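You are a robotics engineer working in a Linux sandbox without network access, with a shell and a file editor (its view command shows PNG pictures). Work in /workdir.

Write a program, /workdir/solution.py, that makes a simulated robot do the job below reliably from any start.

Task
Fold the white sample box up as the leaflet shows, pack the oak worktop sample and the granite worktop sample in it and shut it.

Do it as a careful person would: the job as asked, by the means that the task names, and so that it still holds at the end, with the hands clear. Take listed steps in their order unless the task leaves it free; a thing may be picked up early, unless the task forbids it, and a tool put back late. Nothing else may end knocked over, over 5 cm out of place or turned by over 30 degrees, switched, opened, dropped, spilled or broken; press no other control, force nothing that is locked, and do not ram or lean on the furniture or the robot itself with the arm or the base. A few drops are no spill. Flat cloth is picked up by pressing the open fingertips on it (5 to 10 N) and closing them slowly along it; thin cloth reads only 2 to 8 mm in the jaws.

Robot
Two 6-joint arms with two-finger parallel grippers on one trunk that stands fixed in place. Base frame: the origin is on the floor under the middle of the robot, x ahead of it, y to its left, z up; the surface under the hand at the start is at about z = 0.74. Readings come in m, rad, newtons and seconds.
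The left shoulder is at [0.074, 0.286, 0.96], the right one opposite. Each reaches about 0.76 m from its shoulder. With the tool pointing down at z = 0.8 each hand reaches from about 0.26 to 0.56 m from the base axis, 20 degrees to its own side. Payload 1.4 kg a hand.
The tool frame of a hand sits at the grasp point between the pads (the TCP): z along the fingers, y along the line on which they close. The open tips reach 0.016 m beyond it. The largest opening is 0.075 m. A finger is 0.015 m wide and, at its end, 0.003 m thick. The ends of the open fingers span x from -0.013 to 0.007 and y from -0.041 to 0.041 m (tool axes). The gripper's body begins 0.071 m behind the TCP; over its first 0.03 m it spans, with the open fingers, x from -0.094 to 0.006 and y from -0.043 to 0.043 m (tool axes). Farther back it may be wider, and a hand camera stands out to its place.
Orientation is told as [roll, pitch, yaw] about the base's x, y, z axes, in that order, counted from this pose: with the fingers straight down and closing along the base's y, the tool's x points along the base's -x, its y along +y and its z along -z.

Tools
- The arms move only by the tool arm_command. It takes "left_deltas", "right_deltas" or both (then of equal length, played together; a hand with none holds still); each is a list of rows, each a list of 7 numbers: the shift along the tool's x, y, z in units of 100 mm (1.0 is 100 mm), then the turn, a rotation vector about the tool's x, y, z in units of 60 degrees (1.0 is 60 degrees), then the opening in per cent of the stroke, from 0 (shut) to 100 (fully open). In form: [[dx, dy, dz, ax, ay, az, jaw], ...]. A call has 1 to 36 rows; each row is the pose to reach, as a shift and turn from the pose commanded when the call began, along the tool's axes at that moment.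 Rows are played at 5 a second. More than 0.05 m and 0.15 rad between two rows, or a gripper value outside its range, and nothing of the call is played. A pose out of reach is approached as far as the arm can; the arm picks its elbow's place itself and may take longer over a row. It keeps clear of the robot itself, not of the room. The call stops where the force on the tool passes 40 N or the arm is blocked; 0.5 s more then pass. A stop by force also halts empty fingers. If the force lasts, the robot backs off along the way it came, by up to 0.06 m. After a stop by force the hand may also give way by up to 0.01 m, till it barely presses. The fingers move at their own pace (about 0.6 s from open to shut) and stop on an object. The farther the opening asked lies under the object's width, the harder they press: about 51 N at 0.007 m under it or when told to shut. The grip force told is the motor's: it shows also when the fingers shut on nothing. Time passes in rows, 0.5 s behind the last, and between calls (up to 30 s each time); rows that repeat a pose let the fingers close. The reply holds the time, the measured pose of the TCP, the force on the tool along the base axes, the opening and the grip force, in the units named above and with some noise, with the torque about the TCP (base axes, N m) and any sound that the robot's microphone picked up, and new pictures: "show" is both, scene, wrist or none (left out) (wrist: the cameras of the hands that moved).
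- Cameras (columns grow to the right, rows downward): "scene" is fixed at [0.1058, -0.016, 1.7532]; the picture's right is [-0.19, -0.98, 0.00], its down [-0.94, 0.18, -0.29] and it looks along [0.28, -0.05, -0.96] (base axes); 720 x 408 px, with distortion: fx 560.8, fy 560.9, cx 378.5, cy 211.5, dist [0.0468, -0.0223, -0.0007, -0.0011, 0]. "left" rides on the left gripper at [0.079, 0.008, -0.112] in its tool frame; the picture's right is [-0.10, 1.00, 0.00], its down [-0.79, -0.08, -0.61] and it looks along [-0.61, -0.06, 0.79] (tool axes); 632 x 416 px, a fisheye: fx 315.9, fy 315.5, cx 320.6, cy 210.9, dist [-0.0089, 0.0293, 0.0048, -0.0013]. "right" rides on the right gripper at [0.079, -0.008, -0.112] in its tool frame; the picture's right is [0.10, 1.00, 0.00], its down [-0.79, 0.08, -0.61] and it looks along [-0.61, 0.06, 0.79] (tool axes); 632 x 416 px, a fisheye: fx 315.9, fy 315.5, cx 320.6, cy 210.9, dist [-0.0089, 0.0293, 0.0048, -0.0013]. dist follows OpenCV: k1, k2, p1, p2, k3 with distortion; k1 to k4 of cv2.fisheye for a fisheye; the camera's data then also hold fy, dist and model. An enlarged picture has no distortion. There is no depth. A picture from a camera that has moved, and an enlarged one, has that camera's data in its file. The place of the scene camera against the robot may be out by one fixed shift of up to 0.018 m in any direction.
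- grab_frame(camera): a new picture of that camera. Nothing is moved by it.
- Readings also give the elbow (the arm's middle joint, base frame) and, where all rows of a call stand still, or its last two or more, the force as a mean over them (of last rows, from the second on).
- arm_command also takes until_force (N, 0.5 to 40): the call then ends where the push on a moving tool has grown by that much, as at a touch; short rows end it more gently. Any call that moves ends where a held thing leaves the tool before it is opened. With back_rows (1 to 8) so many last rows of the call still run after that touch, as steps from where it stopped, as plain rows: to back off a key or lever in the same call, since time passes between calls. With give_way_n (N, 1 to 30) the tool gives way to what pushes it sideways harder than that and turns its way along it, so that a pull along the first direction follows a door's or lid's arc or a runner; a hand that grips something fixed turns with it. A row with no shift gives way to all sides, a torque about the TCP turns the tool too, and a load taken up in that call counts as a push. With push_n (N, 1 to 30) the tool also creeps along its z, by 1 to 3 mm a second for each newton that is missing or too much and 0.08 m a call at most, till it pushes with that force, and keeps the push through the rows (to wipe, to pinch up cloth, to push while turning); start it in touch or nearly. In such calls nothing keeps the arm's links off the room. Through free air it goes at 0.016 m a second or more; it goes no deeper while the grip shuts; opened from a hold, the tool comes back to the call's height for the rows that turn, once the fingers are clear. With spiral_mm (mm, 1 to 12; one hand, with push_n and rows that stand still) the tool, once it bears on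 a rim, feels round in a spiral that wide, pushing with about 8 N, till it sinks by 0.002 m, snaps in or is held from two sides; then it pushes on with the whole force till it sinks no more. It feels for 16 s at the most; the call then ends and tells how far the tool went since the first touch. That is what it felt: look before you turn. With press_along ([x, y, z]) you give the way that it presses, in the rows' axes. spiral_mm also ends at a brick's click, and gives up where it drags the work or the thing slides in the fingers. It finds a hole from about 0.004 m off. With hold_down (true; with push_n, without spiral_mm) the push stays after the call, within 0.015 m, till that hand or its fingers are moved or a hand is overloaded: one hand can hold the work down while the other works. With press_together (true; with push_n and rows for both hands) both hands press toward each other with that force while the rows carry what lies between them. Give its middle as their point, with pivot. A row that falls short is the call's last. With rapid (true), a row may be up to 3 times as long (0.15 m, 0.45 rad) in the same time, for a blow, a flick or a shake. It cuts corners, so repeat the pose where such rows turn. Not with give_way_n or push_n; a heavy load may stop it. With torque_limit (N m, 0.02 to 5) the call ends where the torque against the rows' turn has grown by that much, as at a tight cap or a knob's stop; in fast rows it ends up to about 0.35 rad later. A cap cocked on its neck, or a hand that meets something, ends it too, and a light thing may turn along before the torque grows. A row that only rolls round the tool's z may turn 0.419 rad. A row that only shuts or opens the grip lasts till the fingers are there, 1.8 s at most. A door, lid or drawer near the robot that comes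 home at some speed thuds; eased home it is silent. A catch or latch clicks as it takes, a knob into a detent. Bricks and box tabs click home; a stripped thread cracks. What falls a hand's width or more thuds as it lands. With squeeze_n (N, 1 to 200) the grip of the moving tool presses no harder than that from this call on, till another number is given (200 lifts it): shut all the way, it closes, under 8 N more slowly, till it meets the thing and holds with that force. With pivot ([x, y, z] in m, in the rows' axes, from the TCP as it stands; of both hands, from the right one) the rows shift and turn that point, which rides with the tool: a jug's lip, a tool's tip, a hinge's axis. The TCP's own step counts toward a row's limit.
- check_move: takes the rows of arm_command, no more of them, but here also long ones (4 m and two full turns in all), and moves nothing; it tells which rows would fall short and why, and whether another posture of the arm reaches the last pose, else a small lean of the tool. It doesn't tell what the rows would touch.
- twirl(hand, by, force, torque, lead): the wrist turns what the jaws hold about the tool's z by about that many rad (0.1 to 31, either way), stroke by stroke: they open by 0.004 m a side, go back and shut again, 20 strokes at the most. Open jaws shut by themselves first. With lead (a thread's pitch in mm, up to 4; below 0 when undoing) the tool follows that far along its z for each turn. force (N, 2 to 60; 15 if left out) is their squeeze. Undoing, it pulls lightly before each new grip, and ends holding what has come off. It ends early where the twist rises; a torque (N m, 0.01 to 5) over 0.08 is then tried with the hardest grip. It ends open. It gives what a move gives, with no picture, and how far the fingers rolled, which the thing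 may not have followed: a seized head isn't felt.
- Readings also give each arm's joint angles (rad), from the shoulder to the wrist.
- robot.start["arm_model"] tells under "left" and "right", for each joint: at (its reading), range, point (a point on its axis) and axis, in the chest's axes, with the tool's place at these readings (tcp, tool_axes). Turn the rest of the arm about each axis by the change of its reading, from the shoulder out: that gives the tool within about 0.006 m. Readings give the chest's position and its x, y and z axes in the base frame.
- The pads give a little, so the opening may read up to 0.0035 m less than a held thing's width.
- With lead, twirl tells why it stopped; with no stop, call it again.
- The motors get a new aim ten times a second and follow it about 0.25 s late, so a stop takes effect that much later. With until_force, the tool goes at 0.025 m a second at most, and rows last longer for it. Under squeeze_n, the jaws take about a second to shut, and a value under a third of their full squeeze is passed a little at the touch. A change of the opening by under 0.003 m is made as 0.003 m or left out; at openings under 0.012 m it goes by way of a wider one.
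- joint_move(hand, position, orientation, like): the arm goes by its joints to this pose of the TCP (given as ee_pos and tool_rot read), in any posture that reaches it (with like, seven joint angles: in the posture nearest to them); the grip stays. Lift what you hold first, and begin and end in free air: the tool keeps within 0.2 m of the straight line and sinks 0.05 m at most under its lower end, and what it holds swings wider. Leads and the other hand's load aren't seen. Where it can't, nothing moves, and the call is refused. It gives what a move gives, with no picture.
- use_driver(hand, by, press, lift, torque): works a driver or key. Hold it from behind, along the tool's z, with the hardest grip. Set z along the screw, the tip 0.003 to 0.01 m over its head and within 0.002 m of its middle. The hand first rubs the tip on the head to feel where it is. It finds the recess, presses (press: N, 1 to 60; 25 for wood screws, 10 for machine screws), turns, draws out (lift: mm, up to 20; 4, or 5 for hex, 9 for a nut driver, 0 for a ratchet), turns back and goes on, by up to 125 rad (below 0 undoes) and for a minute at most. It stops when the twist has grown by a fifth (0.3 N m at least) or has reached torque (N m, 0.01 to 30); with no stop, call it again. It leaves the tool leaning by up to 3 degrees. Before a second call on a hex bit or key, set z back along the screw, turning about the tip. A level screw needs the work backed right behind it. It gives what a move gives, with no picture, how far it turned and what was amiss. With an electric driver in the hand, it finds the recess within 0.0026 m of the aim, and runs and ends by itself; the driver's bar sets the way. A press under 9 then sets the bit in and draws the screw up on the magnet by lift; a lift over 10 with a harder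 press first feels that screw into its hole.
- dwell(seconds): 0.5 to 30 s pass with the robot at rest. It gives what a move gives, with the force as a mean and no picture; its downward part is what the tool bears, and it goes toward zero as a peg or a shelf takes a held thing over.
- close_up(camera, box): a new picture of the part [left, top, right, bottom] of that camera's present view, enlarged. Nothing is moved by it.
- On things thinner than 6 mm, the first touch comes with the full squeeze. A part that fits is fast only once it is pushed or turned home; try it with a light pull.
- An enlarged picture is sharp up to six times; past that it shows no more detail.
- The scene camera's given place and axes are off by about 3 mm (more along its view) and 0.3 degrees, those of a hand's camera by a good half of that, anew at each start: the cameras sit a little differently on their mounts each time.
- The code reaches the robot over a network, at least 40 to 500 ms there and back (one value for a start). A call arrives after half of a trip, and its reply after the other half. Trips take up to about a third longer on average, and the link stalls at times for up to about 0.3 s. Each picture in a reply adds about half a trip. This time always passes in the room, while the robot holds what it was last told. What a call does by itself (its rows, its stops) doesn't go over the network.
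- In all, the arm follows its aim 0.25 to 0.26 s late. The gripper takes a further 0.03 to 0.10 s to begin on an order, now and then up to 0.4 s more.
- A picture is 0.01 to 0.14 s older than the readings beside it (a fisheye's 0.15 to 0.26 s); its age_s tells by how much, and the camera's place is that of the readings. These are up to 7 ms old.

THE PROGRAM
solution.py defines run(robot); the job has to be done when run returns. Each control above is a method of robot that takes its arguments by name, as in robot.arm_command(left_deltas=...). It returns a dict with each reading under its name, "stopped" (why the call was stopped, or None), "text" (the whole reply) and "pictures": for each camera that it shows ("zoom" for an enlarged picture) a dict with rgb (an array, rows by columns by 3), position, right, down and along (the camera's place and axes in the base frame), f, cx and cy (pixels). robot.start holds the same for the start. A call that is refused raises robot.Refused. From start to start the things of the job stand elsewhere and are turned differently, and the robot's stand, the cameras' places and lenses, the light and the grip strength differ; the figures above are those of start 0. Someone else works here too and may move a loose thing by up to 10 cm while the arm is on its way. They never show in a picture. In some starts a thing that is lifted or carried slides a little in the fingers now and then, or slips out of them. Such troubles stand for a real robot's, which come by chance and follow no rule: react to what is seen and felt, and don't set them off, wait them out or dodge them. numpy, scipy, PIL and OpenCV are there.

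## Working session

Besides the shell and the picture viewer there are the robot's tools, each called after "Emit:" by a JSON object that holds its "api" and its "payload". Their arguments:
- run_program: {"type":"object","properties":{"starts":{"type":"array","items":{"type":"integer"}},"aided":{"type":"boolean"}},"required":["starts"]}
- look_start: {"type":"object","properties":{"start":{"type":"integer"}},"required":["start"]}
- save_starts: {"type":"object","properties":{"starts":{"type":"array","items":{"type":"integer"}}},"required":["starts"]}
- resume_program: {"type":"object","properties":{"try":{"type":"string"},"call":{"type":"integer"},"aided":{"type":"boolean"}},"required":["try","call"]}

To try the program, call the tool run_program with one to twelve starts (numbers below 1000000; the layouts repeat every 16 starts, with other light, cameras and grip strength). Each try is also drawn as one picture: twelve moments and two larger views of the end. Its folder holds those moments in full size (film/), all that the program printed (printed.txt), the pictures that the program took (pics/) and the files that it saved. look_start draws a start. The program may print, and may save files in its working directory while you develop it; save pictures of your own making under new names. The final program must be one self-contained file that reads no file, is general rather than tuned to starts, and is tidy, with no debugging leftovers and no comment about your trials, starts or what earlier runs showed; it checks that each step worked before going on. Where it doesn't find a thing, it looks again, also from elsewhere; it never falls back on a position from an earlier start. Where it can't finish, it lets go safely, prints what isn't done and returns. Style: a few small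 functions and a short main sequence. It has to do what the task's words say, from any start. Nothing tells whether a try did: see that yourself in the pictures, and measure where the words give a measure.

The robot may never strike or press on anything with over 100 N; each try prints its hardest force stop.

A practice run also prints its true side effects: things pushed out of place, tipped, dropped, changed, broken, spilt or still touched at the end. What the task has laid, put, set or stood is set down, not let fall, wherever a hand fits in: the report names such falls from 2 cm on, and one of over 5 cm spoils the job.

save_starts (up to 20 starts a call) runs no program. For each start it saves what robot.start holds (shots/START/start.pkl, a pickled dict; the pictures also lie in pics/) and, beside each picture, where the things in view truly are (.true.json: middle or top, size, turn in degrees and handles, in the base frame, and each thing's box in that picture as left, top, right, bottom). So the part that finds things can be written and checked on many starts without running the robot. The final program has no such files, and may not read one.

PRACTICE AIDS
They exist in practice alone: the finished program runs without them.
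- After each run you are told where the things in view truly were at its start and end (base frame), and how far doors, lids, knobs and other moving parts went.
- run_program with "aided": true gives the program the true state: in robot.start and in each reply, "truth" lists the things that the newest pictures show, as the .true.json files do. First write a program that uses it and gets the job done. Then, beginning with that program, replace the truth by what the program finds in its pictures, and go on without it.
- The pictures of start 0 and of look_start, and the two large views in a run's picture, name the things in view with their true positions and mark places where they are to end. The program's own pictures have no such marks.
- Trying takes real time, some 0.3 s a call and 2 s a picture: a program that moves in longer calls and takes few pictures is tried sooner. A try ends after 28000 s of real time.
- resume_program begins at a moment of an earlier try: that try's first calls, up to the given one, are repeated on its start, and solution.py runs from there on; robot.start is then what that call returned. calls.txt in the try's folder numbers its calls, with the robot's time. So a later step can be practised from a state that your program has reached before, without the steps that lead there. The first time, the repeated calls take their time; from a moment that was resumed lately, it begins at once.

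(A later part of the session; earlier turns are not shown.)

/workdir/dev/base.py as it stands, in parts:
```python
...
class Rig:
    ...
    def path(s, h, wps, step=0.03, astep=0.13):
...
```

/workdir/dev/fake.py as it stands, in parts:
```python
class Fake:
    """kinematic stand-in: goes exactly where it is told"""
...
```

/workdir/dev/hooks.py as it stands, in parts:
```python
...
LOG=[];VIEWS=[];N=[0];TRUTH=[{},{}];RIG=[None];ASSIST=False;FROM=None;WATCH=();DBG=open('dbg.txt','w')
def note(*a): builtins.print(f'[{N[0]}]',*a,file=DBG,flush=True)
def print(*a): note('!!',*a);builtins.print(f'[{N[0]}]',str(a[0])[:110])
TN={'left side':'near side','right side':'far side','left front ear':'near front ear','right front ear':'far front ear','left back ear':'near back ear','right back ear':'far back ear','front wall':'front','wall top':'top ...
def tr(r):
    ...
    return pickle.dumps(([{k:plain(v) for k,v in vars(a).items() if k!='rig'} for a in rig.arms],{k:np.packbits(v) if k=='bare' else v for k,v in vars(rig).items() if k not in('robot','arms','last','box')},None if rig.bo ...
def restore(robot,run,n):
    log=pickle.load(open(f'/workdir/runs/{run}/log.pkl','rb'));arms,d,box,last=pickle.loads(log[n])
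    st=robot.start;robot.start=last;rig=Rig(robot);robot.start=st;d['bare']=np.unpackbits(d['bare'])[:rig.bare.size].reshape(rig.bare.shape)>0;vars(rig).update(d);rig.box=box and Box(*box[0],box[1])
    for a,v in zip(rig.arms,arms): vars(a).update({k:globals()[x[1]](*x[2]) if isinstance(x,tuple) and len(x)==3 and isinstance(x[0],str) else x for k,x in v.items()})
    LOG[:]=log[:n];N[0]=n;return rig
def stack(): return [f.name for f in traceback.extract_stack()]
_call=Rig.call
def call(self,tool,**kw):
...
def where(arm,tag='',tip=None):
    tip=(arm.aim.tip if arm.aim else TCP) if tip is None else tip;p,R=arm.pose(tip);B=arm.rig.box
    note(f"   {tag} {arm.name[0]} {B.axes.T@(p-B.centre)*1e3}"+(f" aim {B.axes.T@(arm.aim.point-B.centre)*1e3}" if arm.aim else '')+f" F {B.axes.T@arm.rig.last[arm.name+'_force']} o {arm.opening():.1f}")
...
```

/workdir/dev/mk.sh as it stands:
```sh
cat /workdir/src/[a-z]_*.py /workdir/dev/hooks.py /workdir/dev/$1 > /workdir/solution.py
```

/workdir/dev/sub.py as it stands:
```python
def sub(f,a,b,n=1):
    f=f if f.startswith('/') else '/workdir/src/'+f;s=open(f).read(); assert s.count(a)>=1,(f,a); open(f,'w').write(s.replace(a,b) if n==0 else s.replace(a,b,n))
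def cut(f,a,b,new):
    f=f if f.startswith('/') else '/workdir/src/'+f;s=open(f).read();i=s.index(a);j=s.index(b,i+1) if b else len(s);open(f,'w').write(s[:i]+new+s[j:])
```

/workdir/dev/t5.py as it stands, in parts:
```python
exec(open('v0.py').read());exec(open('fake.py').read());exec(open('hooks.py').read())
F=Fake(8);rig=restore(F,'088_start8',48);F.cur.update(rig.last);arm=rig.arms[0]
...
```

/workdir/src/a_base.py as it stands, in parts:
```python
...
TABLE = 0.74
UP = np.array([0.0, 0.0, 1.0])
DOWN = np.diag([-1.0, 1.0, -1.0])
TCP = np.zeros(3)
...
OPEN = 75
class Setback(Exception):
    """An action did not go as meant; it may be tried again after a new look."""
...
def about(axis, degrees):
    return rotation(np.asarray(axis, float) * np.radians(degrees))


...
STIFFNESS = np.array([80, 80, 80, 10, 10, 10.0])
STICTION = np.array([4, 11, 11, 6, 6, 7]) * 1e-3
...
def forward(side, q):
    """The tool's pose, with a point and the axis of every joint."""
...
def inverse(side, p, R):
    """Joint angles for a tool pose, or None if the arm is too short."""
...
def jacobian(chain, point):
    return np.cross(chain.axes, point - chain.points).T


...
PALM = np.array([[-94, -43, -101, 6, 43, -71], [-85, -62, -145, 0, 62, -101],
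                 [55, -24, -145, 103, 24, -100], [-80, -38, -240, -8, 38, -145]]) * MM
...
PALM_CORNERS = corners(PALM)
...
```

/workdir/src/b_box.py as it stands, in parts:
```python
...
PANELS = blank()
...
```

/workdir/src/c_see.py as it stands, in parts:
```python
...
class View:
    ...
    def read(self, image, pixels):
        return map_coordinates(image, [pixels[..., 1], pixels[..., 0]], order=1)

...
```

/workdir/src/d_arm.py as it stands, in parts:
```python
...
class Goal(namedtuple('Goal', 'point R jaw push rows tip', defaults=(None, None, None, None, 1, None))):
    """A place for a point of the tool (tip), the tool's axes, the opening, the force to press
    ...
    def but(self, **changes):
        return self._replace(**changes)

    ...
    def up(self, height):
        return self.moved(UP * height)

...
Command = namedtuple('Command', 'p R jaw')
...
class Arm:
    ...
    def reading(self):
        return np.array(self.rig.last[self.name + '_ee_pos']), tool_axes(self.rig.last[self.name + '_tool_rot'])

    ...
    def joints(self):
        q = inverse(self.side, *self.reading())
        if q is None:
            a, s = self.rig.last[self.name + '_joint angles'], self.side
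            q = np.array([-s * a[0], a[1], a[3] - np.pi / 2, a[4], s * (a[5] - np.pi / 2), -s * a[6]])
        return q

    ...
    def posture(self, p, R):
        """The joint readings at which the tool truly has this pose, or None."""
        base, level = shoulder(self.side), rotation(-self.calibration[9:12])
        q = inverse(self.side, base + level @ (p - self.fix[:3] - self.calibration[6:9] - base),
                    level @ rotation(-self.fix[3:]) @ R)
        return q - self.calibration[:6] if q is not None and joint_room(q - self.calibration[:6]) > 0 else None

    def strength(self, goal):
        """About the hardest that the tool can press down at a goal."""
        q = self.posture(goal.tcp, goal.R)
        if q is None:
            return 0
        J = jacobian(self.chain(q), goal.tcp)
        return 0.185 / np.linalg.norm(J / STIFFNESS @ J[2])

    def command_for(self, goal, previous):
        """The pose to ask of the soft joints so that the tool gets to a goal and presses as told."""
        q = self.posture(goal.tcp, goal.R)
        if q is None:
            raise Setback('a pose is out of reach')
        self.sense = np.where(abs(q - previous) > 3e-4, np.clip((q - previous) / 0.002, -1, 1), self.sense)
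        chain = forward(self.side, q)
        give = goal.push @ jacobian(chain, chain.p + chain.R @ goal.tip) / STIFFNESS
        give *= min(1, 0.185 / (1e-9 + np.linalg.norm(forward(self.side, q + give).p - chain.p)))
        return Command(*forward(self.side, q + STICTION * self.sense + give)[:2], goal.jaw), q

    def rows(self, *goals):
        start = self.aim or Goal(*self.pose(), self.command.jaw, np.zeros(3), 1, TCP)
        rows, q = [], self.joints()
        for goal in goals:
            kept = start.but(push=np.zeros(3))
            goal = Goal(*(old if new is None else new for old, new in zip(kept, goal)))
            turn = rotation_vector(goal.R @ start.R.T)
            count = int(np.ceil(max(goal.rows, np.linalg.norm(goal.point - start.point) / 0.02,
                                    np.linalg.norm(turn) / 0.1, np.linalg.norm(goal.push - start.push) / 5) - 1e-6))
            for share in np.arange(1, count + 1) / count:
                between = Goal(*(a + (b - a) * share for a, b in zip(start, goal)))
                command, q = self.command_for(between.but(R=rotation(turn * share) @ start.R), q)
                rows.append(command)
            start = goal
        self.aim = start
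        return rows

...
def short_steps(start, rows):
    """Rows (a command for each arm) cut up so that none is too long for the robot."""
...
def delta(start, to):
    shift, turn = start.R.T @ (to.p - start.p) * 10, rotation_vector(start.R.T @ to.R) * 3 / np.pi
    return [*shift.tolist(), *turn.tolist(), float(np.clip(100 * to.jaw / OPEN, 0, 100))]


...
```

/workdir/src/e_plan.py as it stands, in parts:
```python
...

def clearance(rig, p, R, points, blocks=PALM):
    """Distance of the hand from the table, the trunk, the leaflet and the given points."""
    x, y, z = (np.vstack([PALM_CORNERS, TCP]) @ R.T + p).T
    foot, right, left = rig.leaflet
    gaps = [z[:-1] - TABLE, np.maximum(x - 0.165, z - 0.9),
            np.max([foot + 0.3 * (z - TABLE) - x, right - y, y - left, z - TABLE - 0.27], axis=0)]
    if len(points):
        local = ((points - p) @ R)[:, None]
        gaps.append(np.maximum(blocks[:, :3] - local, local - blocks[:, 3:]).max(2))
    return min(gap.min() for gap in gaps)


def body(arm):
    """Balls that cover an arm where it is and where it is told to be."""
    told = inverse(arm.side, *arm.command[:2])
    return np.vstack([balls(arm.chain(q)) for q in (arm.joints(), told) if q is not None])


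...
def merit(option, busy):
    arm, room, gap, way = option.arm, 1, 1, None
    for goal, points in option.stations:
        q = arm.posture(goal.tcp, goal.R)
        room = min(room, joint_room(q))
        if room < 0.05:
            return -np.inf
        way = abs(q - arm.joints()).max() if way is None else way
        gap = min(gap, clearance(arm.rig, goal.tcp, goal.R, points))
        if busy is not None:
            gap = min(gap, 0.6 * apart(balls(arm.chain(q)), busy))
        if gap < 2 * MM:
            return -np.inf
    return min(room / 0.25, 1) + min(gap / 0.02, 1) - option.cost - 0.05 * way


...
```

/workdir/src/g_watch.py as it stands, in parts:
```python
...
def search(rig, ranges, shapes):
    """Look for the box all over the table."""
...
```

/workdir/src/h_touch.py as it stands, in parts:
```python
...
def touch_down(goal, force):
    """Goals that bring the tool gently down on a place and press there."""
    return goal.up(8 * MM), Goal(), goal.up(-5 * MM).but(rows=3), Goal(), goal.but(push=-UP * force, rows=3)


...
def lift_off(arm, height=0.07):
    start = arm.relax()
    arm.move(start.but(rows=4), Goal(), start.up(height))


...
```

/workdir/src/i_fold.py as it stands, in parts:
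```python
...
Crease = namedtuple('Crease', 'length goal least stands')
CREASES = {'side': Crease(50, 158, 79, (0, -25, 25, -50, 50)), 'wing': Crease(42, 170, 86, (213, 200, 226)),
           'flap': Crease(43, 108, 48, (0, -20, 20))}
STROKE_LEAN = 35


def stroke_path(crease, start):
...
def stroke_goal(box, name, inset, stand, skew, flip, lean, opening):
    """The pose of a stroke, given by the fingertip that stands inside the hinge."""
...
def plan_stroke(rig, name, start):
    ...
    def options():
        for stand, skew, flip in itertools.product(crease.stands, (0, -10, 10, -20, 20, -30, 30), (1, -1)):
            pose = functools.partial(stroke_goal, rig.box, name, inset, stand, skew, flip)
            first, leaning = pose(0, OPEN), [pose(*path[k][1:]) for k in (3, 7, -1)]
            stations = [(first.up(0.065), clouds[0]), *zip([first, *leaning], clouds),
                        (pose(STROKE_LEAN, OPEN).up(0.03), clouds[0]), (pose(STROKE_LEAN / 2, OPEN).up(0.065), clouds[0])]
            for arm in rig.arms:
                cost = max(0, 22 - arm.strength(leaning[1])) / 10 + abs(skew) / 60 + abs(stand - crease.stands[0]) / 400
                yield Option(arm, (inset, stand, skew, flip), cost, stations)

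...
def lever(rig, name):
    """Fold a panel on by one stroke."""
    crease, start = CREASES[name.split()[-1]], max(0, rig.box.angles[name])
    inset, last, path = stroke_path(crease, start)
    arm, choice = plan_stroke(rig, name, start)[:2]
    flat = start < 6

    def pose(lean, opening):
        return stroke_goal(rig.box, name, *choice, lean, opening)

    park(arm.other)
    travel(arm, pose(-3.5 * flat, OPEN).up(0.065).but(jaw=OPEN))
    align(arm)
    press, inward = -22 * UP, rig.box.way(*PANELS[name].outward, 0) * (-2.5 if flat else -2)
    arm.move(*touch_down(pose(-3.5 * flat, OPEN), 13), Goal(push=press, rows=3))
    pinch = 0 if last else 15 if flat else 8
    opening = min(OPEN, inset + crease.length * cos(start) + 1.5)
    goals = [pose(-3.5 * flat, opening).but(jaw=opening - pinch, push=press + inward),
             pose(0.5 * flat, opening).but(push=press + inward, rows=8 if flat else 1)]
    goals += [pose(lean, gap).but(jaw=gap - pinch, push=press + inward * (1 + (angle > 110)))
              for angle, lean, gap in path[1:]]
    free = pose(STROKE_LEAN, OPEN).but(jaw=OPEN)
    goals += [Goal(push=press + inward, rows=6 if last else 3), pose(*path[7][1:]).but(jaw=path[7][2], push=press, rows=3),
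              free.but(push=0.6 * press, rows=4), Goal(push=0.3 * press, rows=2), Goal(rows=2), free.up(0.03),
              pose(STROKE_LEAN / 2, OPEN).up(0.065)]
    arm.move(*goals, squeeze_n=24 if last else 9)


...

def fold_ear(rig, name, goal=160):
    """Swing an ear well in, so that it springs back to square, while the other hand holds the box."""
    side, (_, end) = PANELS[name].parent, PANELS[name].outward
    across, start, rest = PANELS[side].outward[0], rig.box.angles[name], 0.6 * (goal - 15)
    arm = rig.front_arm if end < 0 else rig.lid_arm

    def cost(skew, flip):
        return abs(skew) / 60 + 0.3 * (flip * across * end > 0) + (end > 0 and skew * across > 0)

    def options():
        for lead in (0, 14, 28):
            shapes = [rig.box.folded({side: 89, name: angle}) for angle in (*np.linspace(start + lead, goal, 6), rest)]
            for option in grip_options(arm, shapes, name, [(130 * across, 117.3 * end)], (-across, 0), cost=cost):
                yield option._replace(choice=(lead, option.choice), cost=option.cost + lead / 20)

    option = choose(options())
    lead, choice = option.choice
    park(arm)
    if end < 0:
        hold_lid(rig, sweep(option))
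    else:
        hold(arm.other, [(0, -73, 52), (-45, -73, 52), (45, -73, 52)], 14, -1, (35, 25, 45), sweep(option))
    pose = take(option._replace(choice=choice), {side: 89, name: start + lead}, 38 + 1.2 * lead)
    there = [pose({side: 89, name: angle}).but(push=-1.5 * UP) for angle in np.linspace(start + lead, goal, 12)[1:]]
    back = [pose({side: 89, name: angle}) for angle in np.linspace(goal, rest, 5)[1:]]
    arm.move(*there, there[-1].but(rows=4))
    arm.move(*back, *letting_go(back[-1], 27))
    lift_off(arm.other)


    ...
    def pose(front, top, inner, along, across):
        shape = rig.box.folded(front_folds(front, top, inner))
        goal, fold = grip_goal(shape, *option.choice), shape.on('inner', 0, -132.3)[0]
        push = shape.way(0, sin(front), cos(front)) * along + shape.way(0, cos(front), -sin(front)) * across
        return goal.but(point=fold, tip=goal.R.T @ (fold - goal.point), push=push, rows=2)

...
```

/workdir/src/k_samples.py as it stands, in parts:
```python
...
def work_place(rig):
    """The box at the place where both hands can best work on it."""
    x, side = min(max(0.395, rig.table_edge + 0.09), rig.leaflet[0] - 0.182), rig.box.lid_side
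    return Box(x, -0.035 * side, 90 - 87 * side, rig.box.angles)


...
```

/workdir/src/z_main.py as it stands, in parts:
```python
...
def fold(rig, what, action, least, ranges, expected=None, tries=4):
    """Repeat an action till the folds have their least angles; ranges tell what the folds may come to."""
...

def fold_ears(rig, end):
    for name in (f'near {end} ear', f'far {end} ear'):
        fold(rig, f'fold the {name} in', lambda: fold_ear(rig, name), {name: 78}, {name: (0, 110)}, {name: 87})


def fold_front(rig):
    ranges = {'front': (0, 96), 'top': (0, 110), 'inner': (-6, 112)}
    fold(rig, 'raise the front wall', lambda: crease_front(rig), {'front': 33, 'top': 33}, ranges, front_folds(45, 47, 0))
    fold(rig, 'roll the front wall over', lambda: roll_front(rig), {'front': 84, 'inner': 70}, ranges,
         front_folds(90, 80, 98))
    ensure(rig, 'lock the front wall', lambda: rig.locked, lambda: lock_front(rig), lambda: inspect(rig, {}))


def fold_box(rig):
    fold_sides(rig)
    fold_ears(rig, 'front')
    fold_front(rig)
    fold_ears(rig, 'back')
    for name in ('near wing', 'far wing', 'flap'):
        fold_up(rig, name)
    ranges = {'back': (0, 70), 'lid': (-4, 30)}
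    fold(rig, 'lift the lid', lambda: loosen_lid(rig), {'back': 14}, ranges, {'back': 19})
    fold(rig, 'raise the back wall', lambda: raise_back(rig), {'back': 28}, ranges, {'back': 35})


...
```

Emit:
{"api": "resume_program", "payload": {"try": "092_start8", "call": 208, "aided": true}}

```text
start 8: the program ran to its end; ended at 638 s after 25 calls; force stops 0; side effects: none; picture: runs/093_start8/film.png
truly, at the start (base frame, m): white sample box middle [0.435, -0.031, 0.741], turned 4.0 degrees; oak worktop sample middle [0.518, 0.355, 0.75], turned 154.0 degrees; white sample box inside top [0.435, -0.03, 0.743], turned 4.0 degrees; granite worktop sample middle [0.533, -0.407, 0.75], turned 36.0 degrees; white sample box left lid wing middle [0.321, 0.162, 0.741], turned to 0.0 degrees (shut 90.0, open 0.0); white sample box left front ear middle [0.331, -0.141, 0.741], turned to -0.0 degrees (shut 90.0, open 0.0); white sample box lid middle [0.421, 0.165, 0.741], turned to 0.0 degrees (shut 90.0, open 0.0); white sample box lid flap middle [0.415, 0.257, 0.741], turned to 0.0 degrees (shut 90.0, open 0.0); white sample box inner wall middle [0.446, -0.188, 0.741], turned to 0.0 degrees (shut 90.0, open 0.0); white sample box wall top middle [0.444, -0.16, 0.741], turned to -0.0 degrees (shut 90.0, open 0.0); white sample box left back ear middle [0.317, 0.061, 0.741], turned to 0.0 degrees (shut 90.0, open 0.0); white sample box back wall middle [0.428, 0.07, 0.741], turned to -0.0 degrees (shut 90.0, open 0.0); white sample box front wall middle [0.442, -0.132, 0.741], turned to -0.0 degrees (shut 90.0, open 0.0); white sample box left side middle [0.324, -0.039, 0.741], turned to 0.0 degrees (shut 90.0, open 0.0); white sample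 box right lid wing middle [0.521, 0.176, 0.741], turned to 0.0 degrees (shut 90.0, open 0.0); white sample box right back ear middle [0.539, 0.077, 0.741], turned to 0.0 degrees (shut 90.0, open 0.0)
truly, at the end (base frame, m): white sample box middle [0.395, -0.036, 0.742], turned 3.0 degrees; oak worktop sample middle [0.518, 0.355, 0.75], turned 154.0 degrees; white sample box inside top [0.395, -0.034, 0.743], turned 3.0 degrees; granite worktop sample middle [0.533, -0.407, 0.75], turned 36.0 degrees; white sample box inner wall middle [0.401, -0.135, 0.81], turned to 4.3 degrees (shut 90.0, open 0.0); white sample box left front ear middle [0.338, -0.114, 0.77], turned to 87.7 degrees (shut 90.0, open 0.0); white sample box wall top middle [0.401, -0.142, 0.784], turned to 49.2 degrees (shut 90.0, open 0.0); white sample box left side middle [0.305, -0.041, 0.766], turned to 81.8 degrees (shut 90.0, open 0.0); white sample box front wall middle [0.4, -0.128, 0.761], turned to 51.9 degrees (shut 90.0, open 0.0); white sample box right front ear middle [0.461, -0.108, 0.771], turned to 85.7 degrees (shut 90.0, open 0.0); white sample box left back ear middle [0.299, 0.06, 0.766], turned to -0.6 degrees (shut 90.0, open 0.0); white sample box right side middle [0.486, -0.031, 0.766], turned to 79.5 degrees (shut 90.0, open 0.0); white sample box back wall middle [0.389, 0.065, 0.742], turned to -0.0 degrees (shut 90.0, open 0.0); white sample box lid flap middle [0.379, 0.252, 0.742], turned to 0.1 degrees (shut 90.0, open 0.0); white sample box right back ear middle [0.48, 0.07, 0.766], turned to 0.2 degrees (shut 90.0, open 0.0); white sample box left lid wing middle [0.283, 0.158, 0.742], turned to 0.1 degrees (shut 90.0, open 0.0)
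truly, parts that move: white sample box left lid wing turns from 90 (shut) to 0 (open) degrees: 0 at the start, 0 to 0.1 on the way, 0.1 at the end; white sample box left front ear turns from 90 (shut) to 0 (open) degrees: -0 at the start, -0.3 to 160.4 on the way, 87.7 at the end; white sample box lid turns from 90 (shut) to 0 (open) degrees: 0 at the start, -0.1 to 1.2 on the way, 0 at the end; white sample box lid flap turns from 90 (shut) to 0 (open) degrees: 0 at the start, 0 to 0.1 on the way, 0.1 at the end; white sample box inner wall turns from 90 (shut) to 0 (open) degrees: 0 at the start, 0 to 16 on the way, 4.3 at the end; white sample box wall top turns from 90 (shut) to 0 (open) degrees: -0 at the start, -0 to 95.3 on the way, 49.2 at the end; white sample box left back ear turns from 90 (shut) to 0 (open) degrees: 0 at the start, -0.6 to 0.2 on the way, -0.6 at the end; white sample box back wall turns from 90 (shut) to 0 (open) degrees: -0 at the start, -1.6 to 2.5 on the way, -0 at the end
```

```bash
cd /workdir; cat runs/093_start8/dbg.txt | cut -c1-200
```

```text
[208]  plan roll_front right (0, -1) 1.96
[209]  plan hold left ((0, 215, 3), 15, 0, 0) 1.96
[211]  align hold l [-0.1  0.3 -0.3] [ 0.1 -0.2 -0.5 -0.2 -0.2  0.1] err [2.5 0.9] 0.2
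[212]    hold l [ -3.  218.    1.3] aim [ -0. 215.   3.] F [ 0.7 -0.3 14.7] o 0.0
[213]    peek  err [2.5 0.9] 0.2 
[215]  align roll_front r [-1.3  1.1  0.1] [-0.4  0.5 -1.2  0.2 -0.6  0. ] err [1.2 2. ] 0.3
[216]    roll_front r [ -3.  -82.7  23.2] aim [  0.  -82.7  23.6] F [-0.1 -1.3  5.3] o 46.8
[217]    peek  err [1.2 2. ] 0.3 top=71.3 front=89.5 inner=5.0 nfe=104.8 ffe=105.3 ns=83.2 fs=83.0
[218]    roll_front r [ -3.2 -76.3  41.9] aim [ -0.  -78.   24.4] F [-2.4 -6.7 15. ] o 30.0
[219]    peek  err [1.2 2. ] 0.3 top=85.0 inner=10.9 front=91.3 nfe=109.3 ffe=109.3 ns=90.4 fs=90.4
[220]    roll_front r [ -3.2 -71.9  47.5] aim [ -0.  -78.   24.4] F [-3.1 -4.8 16.9] o 26.0
[221]    peek  err [1.2 2. ] 0.3 inner=16.0 ns=91.6 fs=91.6
[222]    roll_front r [ -2.7 -72.   48.2] aim [ -0.  -78.   24.4] F [ 2.  -0.6 13.5] o 16.2
[223]    peek  err [1.2 2. ] 0.3 top=88.0 inner=10.5
[224]    roll_front r [ -2.2 -70.2  49.7] aim [ -0.  -78.   24.4] F [ 1.  -0.7 14.3] o 0.0
[225]    peek  err [1.2 2. ] 0.3 inner=2.9 nfe=104.7 ffe=105.0 ns=89.3 fs=89.3
[226]    roll_front r [ -2.7 -71.  126.3] aim [ -5.1 -66.6 125.9] F [ 0.2  0.1 -1.6] o 51.8
[227]    peek  err [1.2 2. ] 0.3 inner=4.3 top=49.2 front=51.9 nfe=87.7 ffe=85.7
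[228]    lift_off l [ -1.2 216.3  88.4] aim [ -1.2 216.5  87.9] F [-2.2  0.5 -2.6] o 0.0
[229]    peek  err [1.2 2. ] 0.3 ns=81.8 fs=79.5
[233] see front=51/52 top=50/49 inner=6/4 moved [ 0.6 -0.3  0.2] err [1.8 1.8] 0.5 0.91 0.87
[233] real 49
```

```bash
cd /workdir/dev; cat fake.py | head -50; cat > t6.py <<'E'
exec(open('v0.py').read());exec(open('fake.py').read())
src=open('hooks.py').read();LOG=[];N=[0];exec(src[src.index('def restore'):src.index('def stack')])
rig=restore(Fake(12),'092_start12',126)
print(rig.box.place,rig.leaflet,rig.table_edge,[a.calibration[6:9]*1e3 for a in rig.arms])
o=plan_stroke(rig,'near side',0);print(o.arm.name,o.choice,o.cost)
arm=o.arm
for lean,op in ((-3.5,75),(0,70),(35,55)):
  for F in (0,13,22):
    g=stroke_goal(rig.box,'near side',*o.choice,lean,op).but(push=-UP*F,jaw=70);c,q=arm.command_for(g,arm.joints())
    P=np.vstack([PALM_CORNERS,TCP])@c.R.T+c.p;ch=forward(arm.side,inverse(arm.side,c.p,c.R))
    print(lean,F,c.p*1e3,c.R[:,2]*100,c.R[:,0]*100,'minx',P[P[:,0].argmin()]*1e3,ch.points[3:]*1e3@np.eye(3)[0])
E
python3 t6.py
```

```text
class Fake:
    """kinematic stand-in: goes exactly where it is told"""
    class Refused(Exception): pass
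    def __init__(s,n=0):
        s.start=pickle.load(open(f'/workdir/shots/{n}/start.pkl','rb'));s.cur={k:v for k,v in s.start.items() if k!='truth'};s.cur.update(stopped=None,text='');s.calls=0;s.rows=0
    def arm_command(s,show=None,**kw):
        s.calls+=1
        for h in('left','right'):
            if h+'_deltas' in kw:
                d=np.array(kw[h+'_deltas'][-1]);R=tool_axes(s.cur[h+'_tool_rot']);s.rows+=len(kw[h+'_deltas'])
                s.cur[h+'_ee_pos']=np.array(s.cur[h+'_ee_pos'])+R@d[:3]/10;s.cur[h+'_tool_rot']=Rotation.from_matrix(R@rotation(d[3:6]*np.pi/3)@DOWN).as_euler('xyz');s.cur[h+'_opening']=max(d[6]*0.00075,0.002)
        return dict(s.cur)
    def joint_move(s,hand,position,orientation,like):
        s.calls+=1;s.cur[hand+'_ee_pos']=position;s.cur[hand+'_tool_rot']=orientation;return dict(s.cur)
    def grab_frame(s,camera): s.calls+=1;return dict(s.cur)
    def dwell(s,seconds): s.calls+=1;return dict(s.cur)
[  0.4   0.  176.4] (np.float64(0.5400000000000005), np.float64(-0.35599999999999926), np.float64(0.21600000000000047)) 0.19200000000000012 [array([ 2.2,  3.5, -3.4]), array([-2.2, -3.5, -0.7])]
left (np.float64(20.0), 0, 0, 1) 0.0630466459899901
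-3.5 0 [262.4  23.2 752.6] [ 11.   -7.  -99.1] [15.  98.7 -5.3] minx [172.7 -41.8 893.4] [233.2 237.4 241.3]
-3.5 13 [232.4  46.5 728.4] [  -2.5   -0.5 -100. ] [14.  99.  -0.8] minx [161.6 -28.5 831.5] [230.6 230.3 229.5]
-3.5 22 [211.   63.5 715.2] [-11.8   4.  -99.2] [13.1 99.1  2.5] minx [150.7 -16.9 820.9] [228.3 224.9 220.7]
0 0 [267.5  23.7 753.4] [  4.2  -6.9 -99.7] [15.7 98.6 -6.2] minx [186.9 -40.5 900. ] [250.5 253.6 255.1]
0 13 [240.2  44.5 729.8] [ -7.8  -1.1 -99.7] [14.7 98.9 -2.3] minx [174.4 -29.2 837.1] [248.  246.7 244. ]
0 22 [220.6  59.8 716.3] [-16.1   2.8 -98.7] [13.8 99.   0.6] minx [164.5 -18.9 825.6] [245.6 241.3 235.7]
35 0 [293.1  24.4 757.1] [-52.   -1.1 -85.4] [ 14.8  98.4 -10.3] minx [280.  -59.5 849.4] [393.1 373.1 354.9]
35 13 [302.2  22.2 720.2] [-47.6  -2.1 -87.9] [ 18.2  97.6 -12.2] minx [281.5 -45.1 847.9] [391.2 373.4 356.7]
35 22 [307.8  21.3 695.2] [-44.6  -2.8 -89.5] [ 20.7  96.9 -13.3] minx [281.2 -43.1 823.4] [389.  372.8 357.2]
```

```bash
cd /workdir; cat > dev/h2.py <<'E'
FROM=('092_start12',126)
def main(rig):
    arm,choice=plan_stroke(rig,'near side',0)[:2];g=stroke_goal(rig.box,'near side',*choice,-3.5,75)
    def show(tag):
        note(tag,[l[:300] for l in rig.last['text'].split('\n') if 'reach' in l or 'command' in l or 'stop' in l],arm.reading()[0]*1e3,arm.command.p*1e3,rig.last['left_force'])
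    def raw(rows):
        d=[delta(arm.command,r[0]) for r in short_steps([arm.command],[[r] for r in rows])];rig.call('arm_command',show='none',left_deltas=d);arm.command=rows[-1]
    raw(arm.rows(*touch_down(g,13),Goal(push=-26*UP,rows=3),Goal(push=-13*UP,rows=3)));show('middle')
    raw(arm.rows(Goal(push=-13*UP,rows=3)));show('still')
    raw(arm.rows(Goal(push=-26*UP,rows=3)));show('last')
    raw([arm.command]*3);show('still')
    raw([arm.command]*3);show('still')
    arm.command=Command(*arm.reading(),75);arm.aim=None;lift_off(arm)
    p,R=arm.reading()
    for z in (0.72,0.8,0.9,1.0):
      out=[]
      for y in (-0.05,0.05,0.12,0.2):
        rows=[delta(Command(p,R,75),Command(np.array([x,y,z]),about(UP,-90)@DOWN,75)) for x in np.arange(0.30,0.12,-0.01)]
        t=rig.call('check_move',left_deltas=rows)['text'];m=re.search(r'rows? (\d+)',t);out.append((y,m and round(0.31-0.01*int(m[1]),2),'body' in t))
      note(z,out)
    note(t[:600])
E
sh dev/mk.sh h2.py
```

```text
(no output)
```

Emit:
{"api": "resume_program", "payload": {"try": "092_start12", "call": 126}}

```text
start 12: the program ran to its end; ended at 342 s after 22 calls; force stops 0; side effects: none; picture: runs/094_start12/film.png
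truly, at the start (base frame, m): white sample box middle [0.372, -0.007, 0.741], turned 157.0 degrees; oak worktop sample middle [0.372, 0.215, 0.75], turned -11.0 degrees; white sample box inside top [0.371, -0.009, 0.743], turned 157.0 degrees; granite worktop sample middle [0.293, -0.443, 0.75], turned 84.0 degrees; white sample box lid middle [0.296, -0.19, 0.741], turned to 0.0 degrees (shut 90.0, open 0.0); white sample box right front ear middle [0.309, 0.13, 0.741], turned to -0.0 degrees (shut 90.0, open 0.0); white sample box left lid wing middle [0.388, -0.231, 0.741], turned to 0.0 degrees (shut 90.0, open 0.0); white sample box right side middle [0.269, 0.035, 0.741], turned to 0.0 degrees (shut 90.0, open 0.0); white sample box lid flap middle [0.261, -0.274, 0.741], turned to 0.0 degrees (shut 90.0, open 0.0); white sample box front wall middle [0.411, 0.086, 0.741], turned to -0.0 degrees (shut 90.0, open 0.0); white sample box wall top middle [0.422, 0.112, 0.741], turned to -0.0 degrees (shut 90.0, open 0.0); white sample box back wall middle [0.333, -0.101, 0.741], turned to -0.0 degrees (shut 90.0, open 0.0); white sample box inner wall middle [0.432, 0.137, 0.741], turned to 0.0 degrees (shut 90.0, open 0.0); white sample box left back ear middle [0.436, -0.143, 0.741], turned to 0.0 degrees (shut 90.0, open 0.0); white sample box right lid wing middle [0.202, -0.154, 0.741], turned to 0.0 degrees (shut 90.0, open 0.0); white sample box right back ear middle [0.231, -0.058, 0.741], turned to 0.0 degrees (shut 90.0, open 0.0)
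truly, at the end (base frame, m): white sample box middle [0.375, 0.035, 0.741], turned 175.0 degrees; oak worktop sample middle [0.444, 0.434, 0.75], turned 89.0 degrees; white sample box inside top [0.375, 0.033, 0.743], turned 175.0 degrees; granite worktop sample middle [0.293, -0.443, 0.75], turned 84.0 degrees; white sample box right side middle [0.265, 0.044, 0.742], turned to 0.1 degrees (shut 90.0, open 0.0); white sample box right front ear middle [0.273, 0.146, 0.742], turned to 0.3 degrees (shut 90.0, open 0.0); white sample box right back ear middle [0.257, -0.057, 0.742], turned to 0.2 degrees (shut 90.0, open 0.0); white sample box front wall middle [0.384, 0.136, 0.742], turned to 0.2 degrees (shut 90.0, open 0.0); white sample box wall top middle [0.386, 0.163, 0.742], turned to -0.1 degrees (shut 90.0, open 0.0); white sample box back wall middle [0.367, -0.066, 0.742], turned to 0.1 degrees (shut 90.0, open 0.0); white sample box inner wall middle [0.388, 0.191, 0.742], turned to -0.0 degrees (shut 90.0, open 0.0); white sample box left side middle [0.466, 0.027, 0.766], turned to 80.1 degrees (shut 90.0, open 0.0); white sample box right lid wing middle [0.259, -0.157, 0.742], turned to 0.2 degrees (shut 90.0, open 0.0); white sample box left front ear middle [0.477, 0.129, 0.765], turned to -4.7 degrees (shut 90.0, open 0.0); white sample box lid flap middle [0.352, -0.253, 0.742], turned to 0.0 degrees (shut 90.0, open 0.0); white sample box left back ear middle [0.46, -0.073, 0.765], turned to -4.9 degrees (shut 90.0, open 0.0)
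truly, parts that move: white sample box lid turns from 90 (shut) to 0 (open) degrees: 0 at the start, -0.1 to 0.1 on the way, -0.1 at the end; white sample box right front ear turns from 90 (shut) to 0 (open) degrees: -0 at the start, -0 to 0.3 on the way, 0.3 at the end; white sample box left lid wing turns from 90 (shut) to 0 (open) degrees: 0 at the start, 0 to 0 on the way, 0 at the end; white sample box right side turns from 90 (shut) to 0 (open) degrees: 0 at the start, 0 to 0.1 on the way, 0.1 at the end; white sample box lid flap turns from 90 (shut) to 0 (open) degrees: 0 at the start, 0 to 0 on the way, 0 at the end; white sample box front wall turns from 90 (shut) to 0 (open) degrees: -0 at the start, -0.2 to 0.4 on the way, 0.2 at the end; white sample box wall top turns from 90 (shut) to 0 (open) degrees: -0 at the start, -0.1 to -0 on the way, -0.1 at the end; white sample box back wall turns from 90 (shut) to 0 (open) degrees: -0 at the start, -0.2 to 0.1 on the way, 0.1 at the end
```

```bash
cd /workdir; grep -v "^\[[0-9]*\] \[" runs/094_start12/dbg.txt | cut -c1-700
```

```text
[127] middle ["left hand out of reach, approached as far as the arm can: row 2 (row 2: the arm would meet the robot's body; short by 0.01 m and 0.017 rad)"] [243.   40.1 768.8] [237.   38.4 737.3] [-0.9, 0.3, 2.3]
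[128] still [] [242.   42.1 760.6] [237.8  38.  731.2] [-1.8, 1.9, 1.1]
[129] last ["left hand out of reach, approached as far as the arm can: row 1 (row 1: the arm would meet the robot's body; short by 0.013 m and 0.052 rad)"] [241.8  41.6 760.6] [206.7  62.6 711.8] [0.3, 0.0, 0.9]
[130] still [] [241.8  41.6 760.6] [206.7  62.6 711.8] [0.7, 0.0, 1.0]
[131] still [] [241.8  41.6 760.6] [206.7  62.6 711.8] [-0.5, 0.5, 1.3]
[136] 0.72 [(-0.05, 0.22, True), (0.05, 0.22, True), (0.12, 0.22, True), (0.2, 0.22, True)]
[140] 0.8 [(-0.05, 0.22, True), (0.05, 0.22, True), (0.12, 0.22, True), (0.2, 0.22, True)]
[144] 0.9 [(-0.05, None, False), (0.05, None, False), (0.12, None, False), (0.2, None, False)]
[148] 1.0 [(-0.05, 0.3, False), (0.05, None, False), (0.12, None, False), (0.2, None, False)]
[148] every row is in reach
[148] real 6
```

```bash
cd /workdir; cat > /tmp/e.py <<'E'
import sys;sys.path.insert(0,'/workdir/dev')
from sub import *
cut('d_arm.py',"    def command_for","    def rows",'''    def give(self, goal, q):
        """How far the soft joints must be sent past a posture for the tool to press as a goal says."""
        chain = forward(self.side, q)
        give = goal.push @ jacobian(chain, chain.p + chain.R @ goal.tip) / STIFFNESS
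        return give * min(1, 0.185 / (1e-9 + np.linalg.norm(forward(self.side, q + give).p - chain.p)))

    def command_for(self, goal, previous):
        """The pose to ask for so that the tool gets to a goal in spite of friction and load, and its posture."""
        q = self.posture(goal.tcp, goal.R)
        if q is None:
            raise Setback('a pose is out of reach')
        self.sense = np.where(abs(q - previous) > 3e-4, np.clip((q - previous) / 0.002, -1, 1), self.sense)
        return Command(*forward(self.side, q + STICTION * self.sense + self.give(goal, q))[:2], goal.jaw), q

''')
cut('e_plan.py',"def clearance","def body",'''def off_trunk(p, R):
    x, _, z = (np.vstack([PALM_CORNERS, TCP]) @ R.T + p).T
    return np.maximum(x - 0.163, z - 0.92).min()


def clearance(rig, p, R, points, blocks=PALM):
    """Distance of the hand from the table, the trunk, the leaflet and the given points."""
    x, y, z = (np.vstack([PALM_CORNERS, TCP]) @ R.T + p).T
    foot, right, left = rig.leaflet
    gaps = [z[:-1] - TABLE, off_trunk(p, R),
            np.max([foot + 0.3 * (z - TABLE) - x, right - y, y - left, z - TABLE - 0.27], axis=0)]
    if len(points):
        local = ((points - p) @ R)[:, None]
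        gaps.append(np.maximum(blocks[:, :3] - local, local - blocks[:, 3:]).max(2))
    return min(gap.min() for gap in gaps)


''')
sub('e_plan.py',"        if busy is not None:\n            gap = min(gap, 0.6","        if goal.push is not None:\n            gap = min(gap, off_trunk(*forward(arm.side, q + arm.give(goal, q))[:2]))\n        if busy is not None:\n            gap = min(gap, 0.6")
sub('i_fold.py',"STROKE_LEAN = 35\n","STROKE_LEAN = 35\nSTROKE_PRESS = -22 * UP\n")
cut('i_fold.py',"            first, leaning = pose(0, OPEN)","            for arm in rig.arms:",'''            first = pose(-3.5 * (start < 6), OPEN)
            pressed = [goal.but(push=STROKE_PRESS) for goal in (first, *(pose(*path[k][1:]) for k in (3, 7, -1)))]
            free = first.up(0.065), pose(STROKE_LEAN, OPEN).up(0.03), pose(STROKE_LEAN / 2, OPEN).up(0.065)
            stations = [(goal, clouds[0]) for goal in free] + list(zip(pressed, clouds))
''')
sub('i_fold.py',"arm.strength(leaning[1])","arm.strength(pressed[2])")
sub('i_fold.py',"press, inward = -22 * UP,","press, inward = STROKE_PRESS,")
sub('i_fold.py',"Crease(50, 158, 79,","Crease(50, 158, 78,")
sub('k_samples.py',"    x, side = min(max(0.395, rig.table_edge + 0.09), rig.leaflet[0] - 0.182), rig.box.lid_side\n",
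"""    room = 0.182 if rig.box.angles['near side'] > 60 else 0.15
    x, side = min(max(0.395, rig.table_edge + 0.09), rig.leaflet[0] - room), rig.box.lid_side
""")
sub('i_fold.py','''def fold_ear(rig, name, goal=160):
    """Swing an ear well in, so that it springs back to square, while the other hand holds the box."""''','''def fold_ear(rig, name, goal):
    """Swing an ear in to an angle from which it springs back, while the other hand holds the box."""''')
cut('z_main.py',"def fold_ears","def fold_front",'''def fold_ears(rig, end, rest):
    for name in (f'near {end} ear', f'far {end} ear'):
        fold(rig, f'fold the {name} in', lambda: fold_ear(rig, name, rest), {name: rest - 11}, {name: (0, 110)}, {name: rest})


''')
sub('i_fold.py','''def fold_ear(rig, name, goal):
    """Swing an ear in to an angle from which it springs back, while the other hand holds the box."""''','''def fold_ear(rig, name, rest):
    """Swing an ear so far in that it springs back to an angle, while the other hand holds the box."""''')
sub('i_fold.py',"across, start, rest = PANELS[side].outward[0], rig.box.angles[name], 0.6 * (goal - 15)","across, start, goal = PANELS[side].outward[0], rig.box.angles[name], rest / 0.6 + 15")
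sub('z_main.py',"fold_ears(rig, 'front')","fold_ears(rig, 'front', 66)")
sub('z_main.py',"fold_ears(rig, 'back')","fold_ears(rig, 'back', 87)")
E
python3 /tmp/e.py; cat > dev/h2.py <<'E'
FROM=('092_start8',158);WATCH=('roll_front','lock_front');ASSIST=True
def main(rig):
    fold_ears(rig,'front',66);fold_front(rig)
E
sh dev/mk.sh h2.py
```

```text
(no output)
```

Emit:
{"api": "resume_program", "payload": {"try": "092_start8", "call": 158, "aided": true}}

```text
start 8: the program ran to its end; ended at 777 s after 148 calls; force stops 0; side effects: none; picture: runs/095_start8/film.png
truly, at the start (base frame, m): white sample box middle [0.435, -0.031, 0.741], turned 4.0 degrees; oak worktop sample middle [0.518, 0.355, 0.75], turned 154.0 degrees; white sample box inside top [0.435, -0.03, 0.743], turned 4.0 degrees; granite worktop sample middle [0.533, -0.407, 0.75], turned 36.0 degrees; white sample box left lid wing middle [0.321, 0.162, 0.741], turned to 0.0 degrees (shut 90.0, open 0.0); white sample box left front ear middle [0.331, -0.141, 0.741], turned to -0.0 degrees (shut 90.0, open 0.0); white sample box lid middle [0.421, 0.165, 0.741], turned to 0.0 degrees (shut 90.0, open 0.0); white sample box lid flap middle [0.415, 0.257, 0.741], turned to 0.0 degrees (shut 90.0, open 0.0); white sample box inner wall middle [0.446, -0.188, 0.741], turned to 0.0 degrees (shut 90.0, open 0.0); white sample box wall top middle [0.444, -0.16, 0.741], turned to -0.0 degrees (shut 90.0, open 0.0); white sample box left back ear middle [0.317, 0.061, 0.741], turned to 0.0 degrees (shut 90.0, open 0.0); white sample box back wall middle [0.428, 0.07, 0.741], turned to -0.0 degrees (shut 90.0, open 0.0); white sample box front wall middle [0.442, -0.132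, 0.741], turned to -0.0 degrees (shut 90.0, open 0.0); white sample box left side middle [0.324, -0.039, 0.741], turned to 0.0 degrees (shut 90.0, open 0.0); white sample box right lid wing middle [0.521, 0.176, 0.741], turned to 0.0 degrees (shut 90.0, open 0.0); white sample box right back ear middle [0.539, 0.077, 0.741], turned to 0.0 degrees (shut 90.0, open 0.0)
truly, at the end (base frame, m): white sample box middle [0.397, -0.034, 0.742], turned 4.0 degrees; oak worktop sample middle [0.518, 0.355, 0.75], turned 154.0 degrees; white sample box inside top [0.397, -0.032, 0.743], turned 4.0 degrees; granite worktop sample middle [0.533, -0.407, 0.75], turned 36.0 degrees; white sample box inner wall middle [0.402, -0.116, 0.794], turned to 69.1 degrees (shut 90.0, open 0.0); white sample box left front ear middle [0.342, -0.115, 0.769], turned to 82.6 degrees (shut 90.0, open 0.0); white sample box wall top middle [0.404, -0.139, 0.784], turned to 42.7 degrees (shut 90.0, open 0.0); white sample box left side middle [0.308, -0.04, 0.766], turned to 83.3 degrees (shut 90.0, open 0.0); white sample box front wall middle [0.403, -0.125, 0.761], turned to 53.4 degrees (shut 90.0, open 0.0); white sample box right front ear middle [0.462, -0.107, 0.769], turned to 82.6 degrees (shut 90.0, open 0.0); white sample box left back ear middle [0.301, 0.06, 0.766], turned to -0.5 degrees (shut 90.0, open 0.0); white sample box right side middle [0.486, -0.028, 0.766], turned to 83.3 degrees (shut 90.0, open 0.0); white sample box back wall middle [0.39, 0.067, 0.742], turned to -0.5 degrees (shut 90.0, open 0.0); white sample box lid flap middle [0.377, 0.254, 0.742], turned to 0.2 degrees (shut 90.0, open 0.0); white sample box right back ear middle [0.479, 0.073, 0.766],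 turned to 0.4 degrees (shut 90.0, open 0.0); white sample box left lid wing middle [0.283, 0.159, 0.742], turned to 0.2 degrees (shut 90.0, open 0.0)
truly, parts that move: white sample box left lid wing turns from 90 (shut) to 0 (open) degrees: 0 at the start, 0 to 0.2 on the way, 0.2 at the end; white sample box left front ear turns from 90 (shut) to 0 (open) degrees: -0 at the start, -0.3 to 125.2 on the way, 82.6 at the end; white sample box lid turns from 90 (shut) to 0 (open) degrees: 0 at the start, -0.1 to 0.7 on the way, 0.4 at the end; white sample box lid flap turns from 90 (shut) to 0 (open) degrees: 0 at the start, 0 to 0.2 on the way, 0.2 at the end; white sample box inner wall turns from 90 (shut) to 0 (open) degrees: 0 at the start, 0 to 131 on the way, 69.1 at the end; white sample box wall top turns from 90 (shut) to 0 (open) degrees: -0 at the start, -0 to 98.6 on the way, 42.7 at the end; white sample box left back ear turns from 90 (shut) to 0 (open) degrees: 0 at the start, -0.6 to 0.2 on the way, -0.5 at the end; white sample box back wall turns from 90 (shut) to 0 (open) degrees: -0 at the start, -0.5 to 2.4 on the way, -0.5 at the end
[306] END could not roll the front wall over
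```

```bash
cd /workdir; cat runs/095_start8/dbg.txt | grep -v "plan\|align" | cut -c1-170 | head -60
```

```text
[173] see nfe=66/66 moved [ 1.2 -2.2 -0.5] err [3.2 2.2] -0.1 0.92 0.91
[187] see ffe=65/66 moved [-0.2 -1.   0.2] err [1.8 2.1] 0.0 0.98 0.92
[206] see front=40/43 top=56/48* inner=2/1 fs=74/70* moved [5.5 2.7 1.2] err [4.4 2.5] -0.0 0.83 0.83
[210]    hold l [ -3.3 218.8   1. ] aim [  0. 215.   3.] F [-0.3  0.  14.7] o 0.0
[211]    peek  err [0.9 1.9] -0.5 
[214]    roll_front r [ -1.2 -81.5  26.1] aim [ -0.  -82.7  23.6] F [-0.  -1.5  6.7] o 47.3
[215]    peek  err [1.4 4.9] 0.0 top=64.3 front=91.6 inner=3.7 nfe=114.9 ffe=116.3 ns=76.4 fs=75.3
[216]    roll_front r [ -1.6 -74.5  50. ] aim [ -0.  -78.   24.4] F [-3.  -7.8 17.8] o 30.0
[217]    peek  err [1.4 4.9] 0.0 top=66.3 inner=7.8 front=94.7 nfe=122.5 ffe=123.9 ns=80.1 fs=79.6
[218]    roll_front r [ -1.3 -67.6  56.5] aim [ -0.  -78.   24.4] F [-2.3 -5.9 19.5] o 23.2
[219]    peek  err [1.4 4.9] 0.0 top=68.2
[220]    roll_front r [ -0.7 -59.6  53.8] aim [ -0.  -78.   24.4] F [ 0.2 -0.1 14.8] o 12.7
[221]    peek  err [1.4 4.9] 0.0 top=70.5 fs=81.7
[222]    roll_front r [  0.5 -52.2  52.8] aim [ -0.  -78.   24.4] F [ 1.   0.5 13.7] o 0.0
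[223]    peek  err [1.4 4.9] 0.0 top=74.2 front=92.7 nfe=123.1 ffe=122.8 ns=83.7 fs=83.8
[224]    roll_front r [ -1.  -53.4 127.7] aim [ -2.6 -49.7 129.2] F [ 0.6 -0.7 -0.9] o 51.7
[225]    peek  err [1.4 4.9] 0.0 inner=1.2 top=47.6 front=52.4 nfe=80.8 ffe=79.3 ns=81.3
[226]    lift_off l [ -1.  215.1  87.9] aim [ -1.8 215.   87.6] F [-1.8 -0.5 -3.5] o 0.0
[227]    peek  err [1.4 4.9] 0.0 fs=79.2
[231] see front=50/52 top=52/48 inner=1/1 ns=72/81* nfe=65/81* ffe=63/79* moved [-0.2 -3.4 -0.6] err [1.1 1.5] -0.5 0.81 0.75
[235]    hold l [ -1.6 218.5   1.2] aim [  0. 215.   3.] F [ 1.8 -0.2 16.1] o 0.0
[236]    peek  err [-0.   1.4] -0.7 
[239]    roll_front r [ -3.4 -81.7  23.9] aim [ -0.  -82.7  23.6] F [ 0.3 -1.5  4.4] o 46.9
[240]    peek  err [2.1 3.8] -0.2 top=67.3 front=91.7 inner=5.2 nfe=104.7 ffe=108.5 ns=83.5 fs=82.1
[241]    roll_front r [ -3.7 -77.4  42.7] aim [  0.  -78.   24.4] F [-2.1 -6.8 14.5] o 30.7
[242]    peek  err [2.1 3.8] -0.2 top=82.6 inner=13.2 ffe=105.9 ns=89.3 fs=89.5
[243]    roll_front r [ -3.6 -75.8  40.8] aim [  0.  -78.   24.4] F [-3.5 -5.7 14.1] o 24.8
[244]    peek  err [2.1 3.8] -0.2 top=98.6 inner=24.4 nfe=93.5 ffe=93.6 ns=91.6 fs=91.6
[245]    roll_front r [ -3.1 -75.8  39.2] aim [  0.  -78.   24.4] F [-0.5 -2.   8.7] o 15.4
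[246]    peek  err [2.1 3.8] -0.2 inner=48.0 nfe=91.5 ffe=91.6
[247]    roll_front r [ -3.  -74.1  39.3] aim [  0.  -78.   24.4] F [ 1.5 -1.4  8.7] o 12.3
[248]    peek  err [2.1 3.8] -0.2 top=97.3 inner=59.3 nfe=89.9 ffe=89.9
[249]    roll_front r [ -6.  -71.  115.4] aim [ -5.8 -70.2 115.4] F [ 0.1 -0.5 -2.6] o 52.4
[250]    peek  err [2.1 3.8] -0.2 inner=30.4 top=56.1 front=52.8 nfe=80.9 ffe=79.4 ns=81.3
[251]    lift_off l [ -2.2 215.8  88.9] aim [ -1.8 215.7  87.9] F [ 1.3 -0.3 -0.9] o 0.0
[252]    peek  err [2.1 3.8] -0.2 fs=79.2
[256] see front=53/53 top=85/56* inner=-2/30* ns=71/81* nfe=67/81* ffe=64/79* moved [-0.2 -2.8  0.2] err [1.9 1. ] -0.0 0.80 0.76
[260]    hold l [ -2.3 218.2   0.8] aim [ -0. 215.   3.] F [ 0.1 -0.5 14.8] o 0.0
[261]    peek  err [2.  2.2] -0.2 
[264]    roll_front r [ -3.2 -85.5  26.4] aim [  0.  -82.7  23.6] F [-2.3 -2.1  6.9] o 47.6
[265]    peek  err [1.3 2.2] -0.2 top=60.4 inner=33.6 front=72.2 nfe=90.8 ffe=95.4 ns=79.8
[266]    roll_front r [ -2.8 -74.7  39. ] aim [ -0.  -78.   24.4] F [-3.7 -7.6 13.7] o 32.2
[267]    peek  err [1.3 1.2] -0.2 inner=47.0 front=91.0 nfe=103.0 ffe=115.5 ns=89.2 fs=92.1
[268]    roll_front r [ -2.7 -72.9  43.8] aim [ -0.  -78.   24.4] F [-3.5 -6.9 13.7] o 27.2
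[269]    peek  err [1.3 1.2] -0.2 top=35.1 inner=85.0 ffe=107.9
[270]    roll_front r [ -2.4 -74.3  44.4] aim [ -0.  -78.   24.4] F [ 1.  -1.3 11.9] o 15.7
[271]    peek  err [1.3 1.2] -0.2 top=19.8 inner=116.6 nfe=94.9 ffe=97.6
[272]    roll_front r [ -2.2 -75.   43. ] aim [ -0.  -78.   24.4] F [ 1.5 -1.3 10.6] o 8.7
[273]    peek  err [1.3 1.2] -0.2 top=33.1 inner=131.0 nfe=90.0 ffe=90.1
[274]    roll_front r [ -4.  -72.3 119.7] aim [ -5.1 -71.1 119.1] F [ 1.   0.7 -2.9] o 52.1
[275]    peek  err [1.3 1.2] -0.2 inner=69.8 top=40.9 front=53.2 nfe=81.9 ffe=81.9
[276]    lift_off l [ -0.8 217.3  87.6] aim [ -1.2 217.6  87.5] F [-0.6 -0.6 -1. ] o 0.0
[277]    peek  err [1.3 1.2] -0.2 ns=82.5 fs=82.5
[281] see front=58/53* top=13/41* inner=96/70* ns=71/82* nfe=68/82* ffe=64/82* moved [ 0.3  0.1 -0.1] err [1.6 1.3] -0.3 0.82 0.82
[285]    hold l [ -2.6 219.    1.2] aim [ -0. 215.   3.] F [ 1.7 -0.6 15. ] o 0.0
[286]    peek  err [0.5 1.2] -0.6 
[289]    roll_front r [ -3.5 -88.   23.3] aim [  0.  -82.7  23.6] F [-1.1 -4.1  6.6] o 44.9
[290]    peek  err [2.3 1.4] -0.1 top=34.5 inner=74.3 front=67.6 nfe=94.2 ffe=94.7
[291]    roll_front r [ -2.8 -77.3  14.2] aim [ -0.  -78.   24.4] F [-3.8 -3.4  2.3] o 30.2
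[292]    peek  err [2.3 1.4] -0.1 inner=94.7 front=87.3 top=54.9 nfe=89.4 ffe=89.4 ns=88.2 fs=88.2
```

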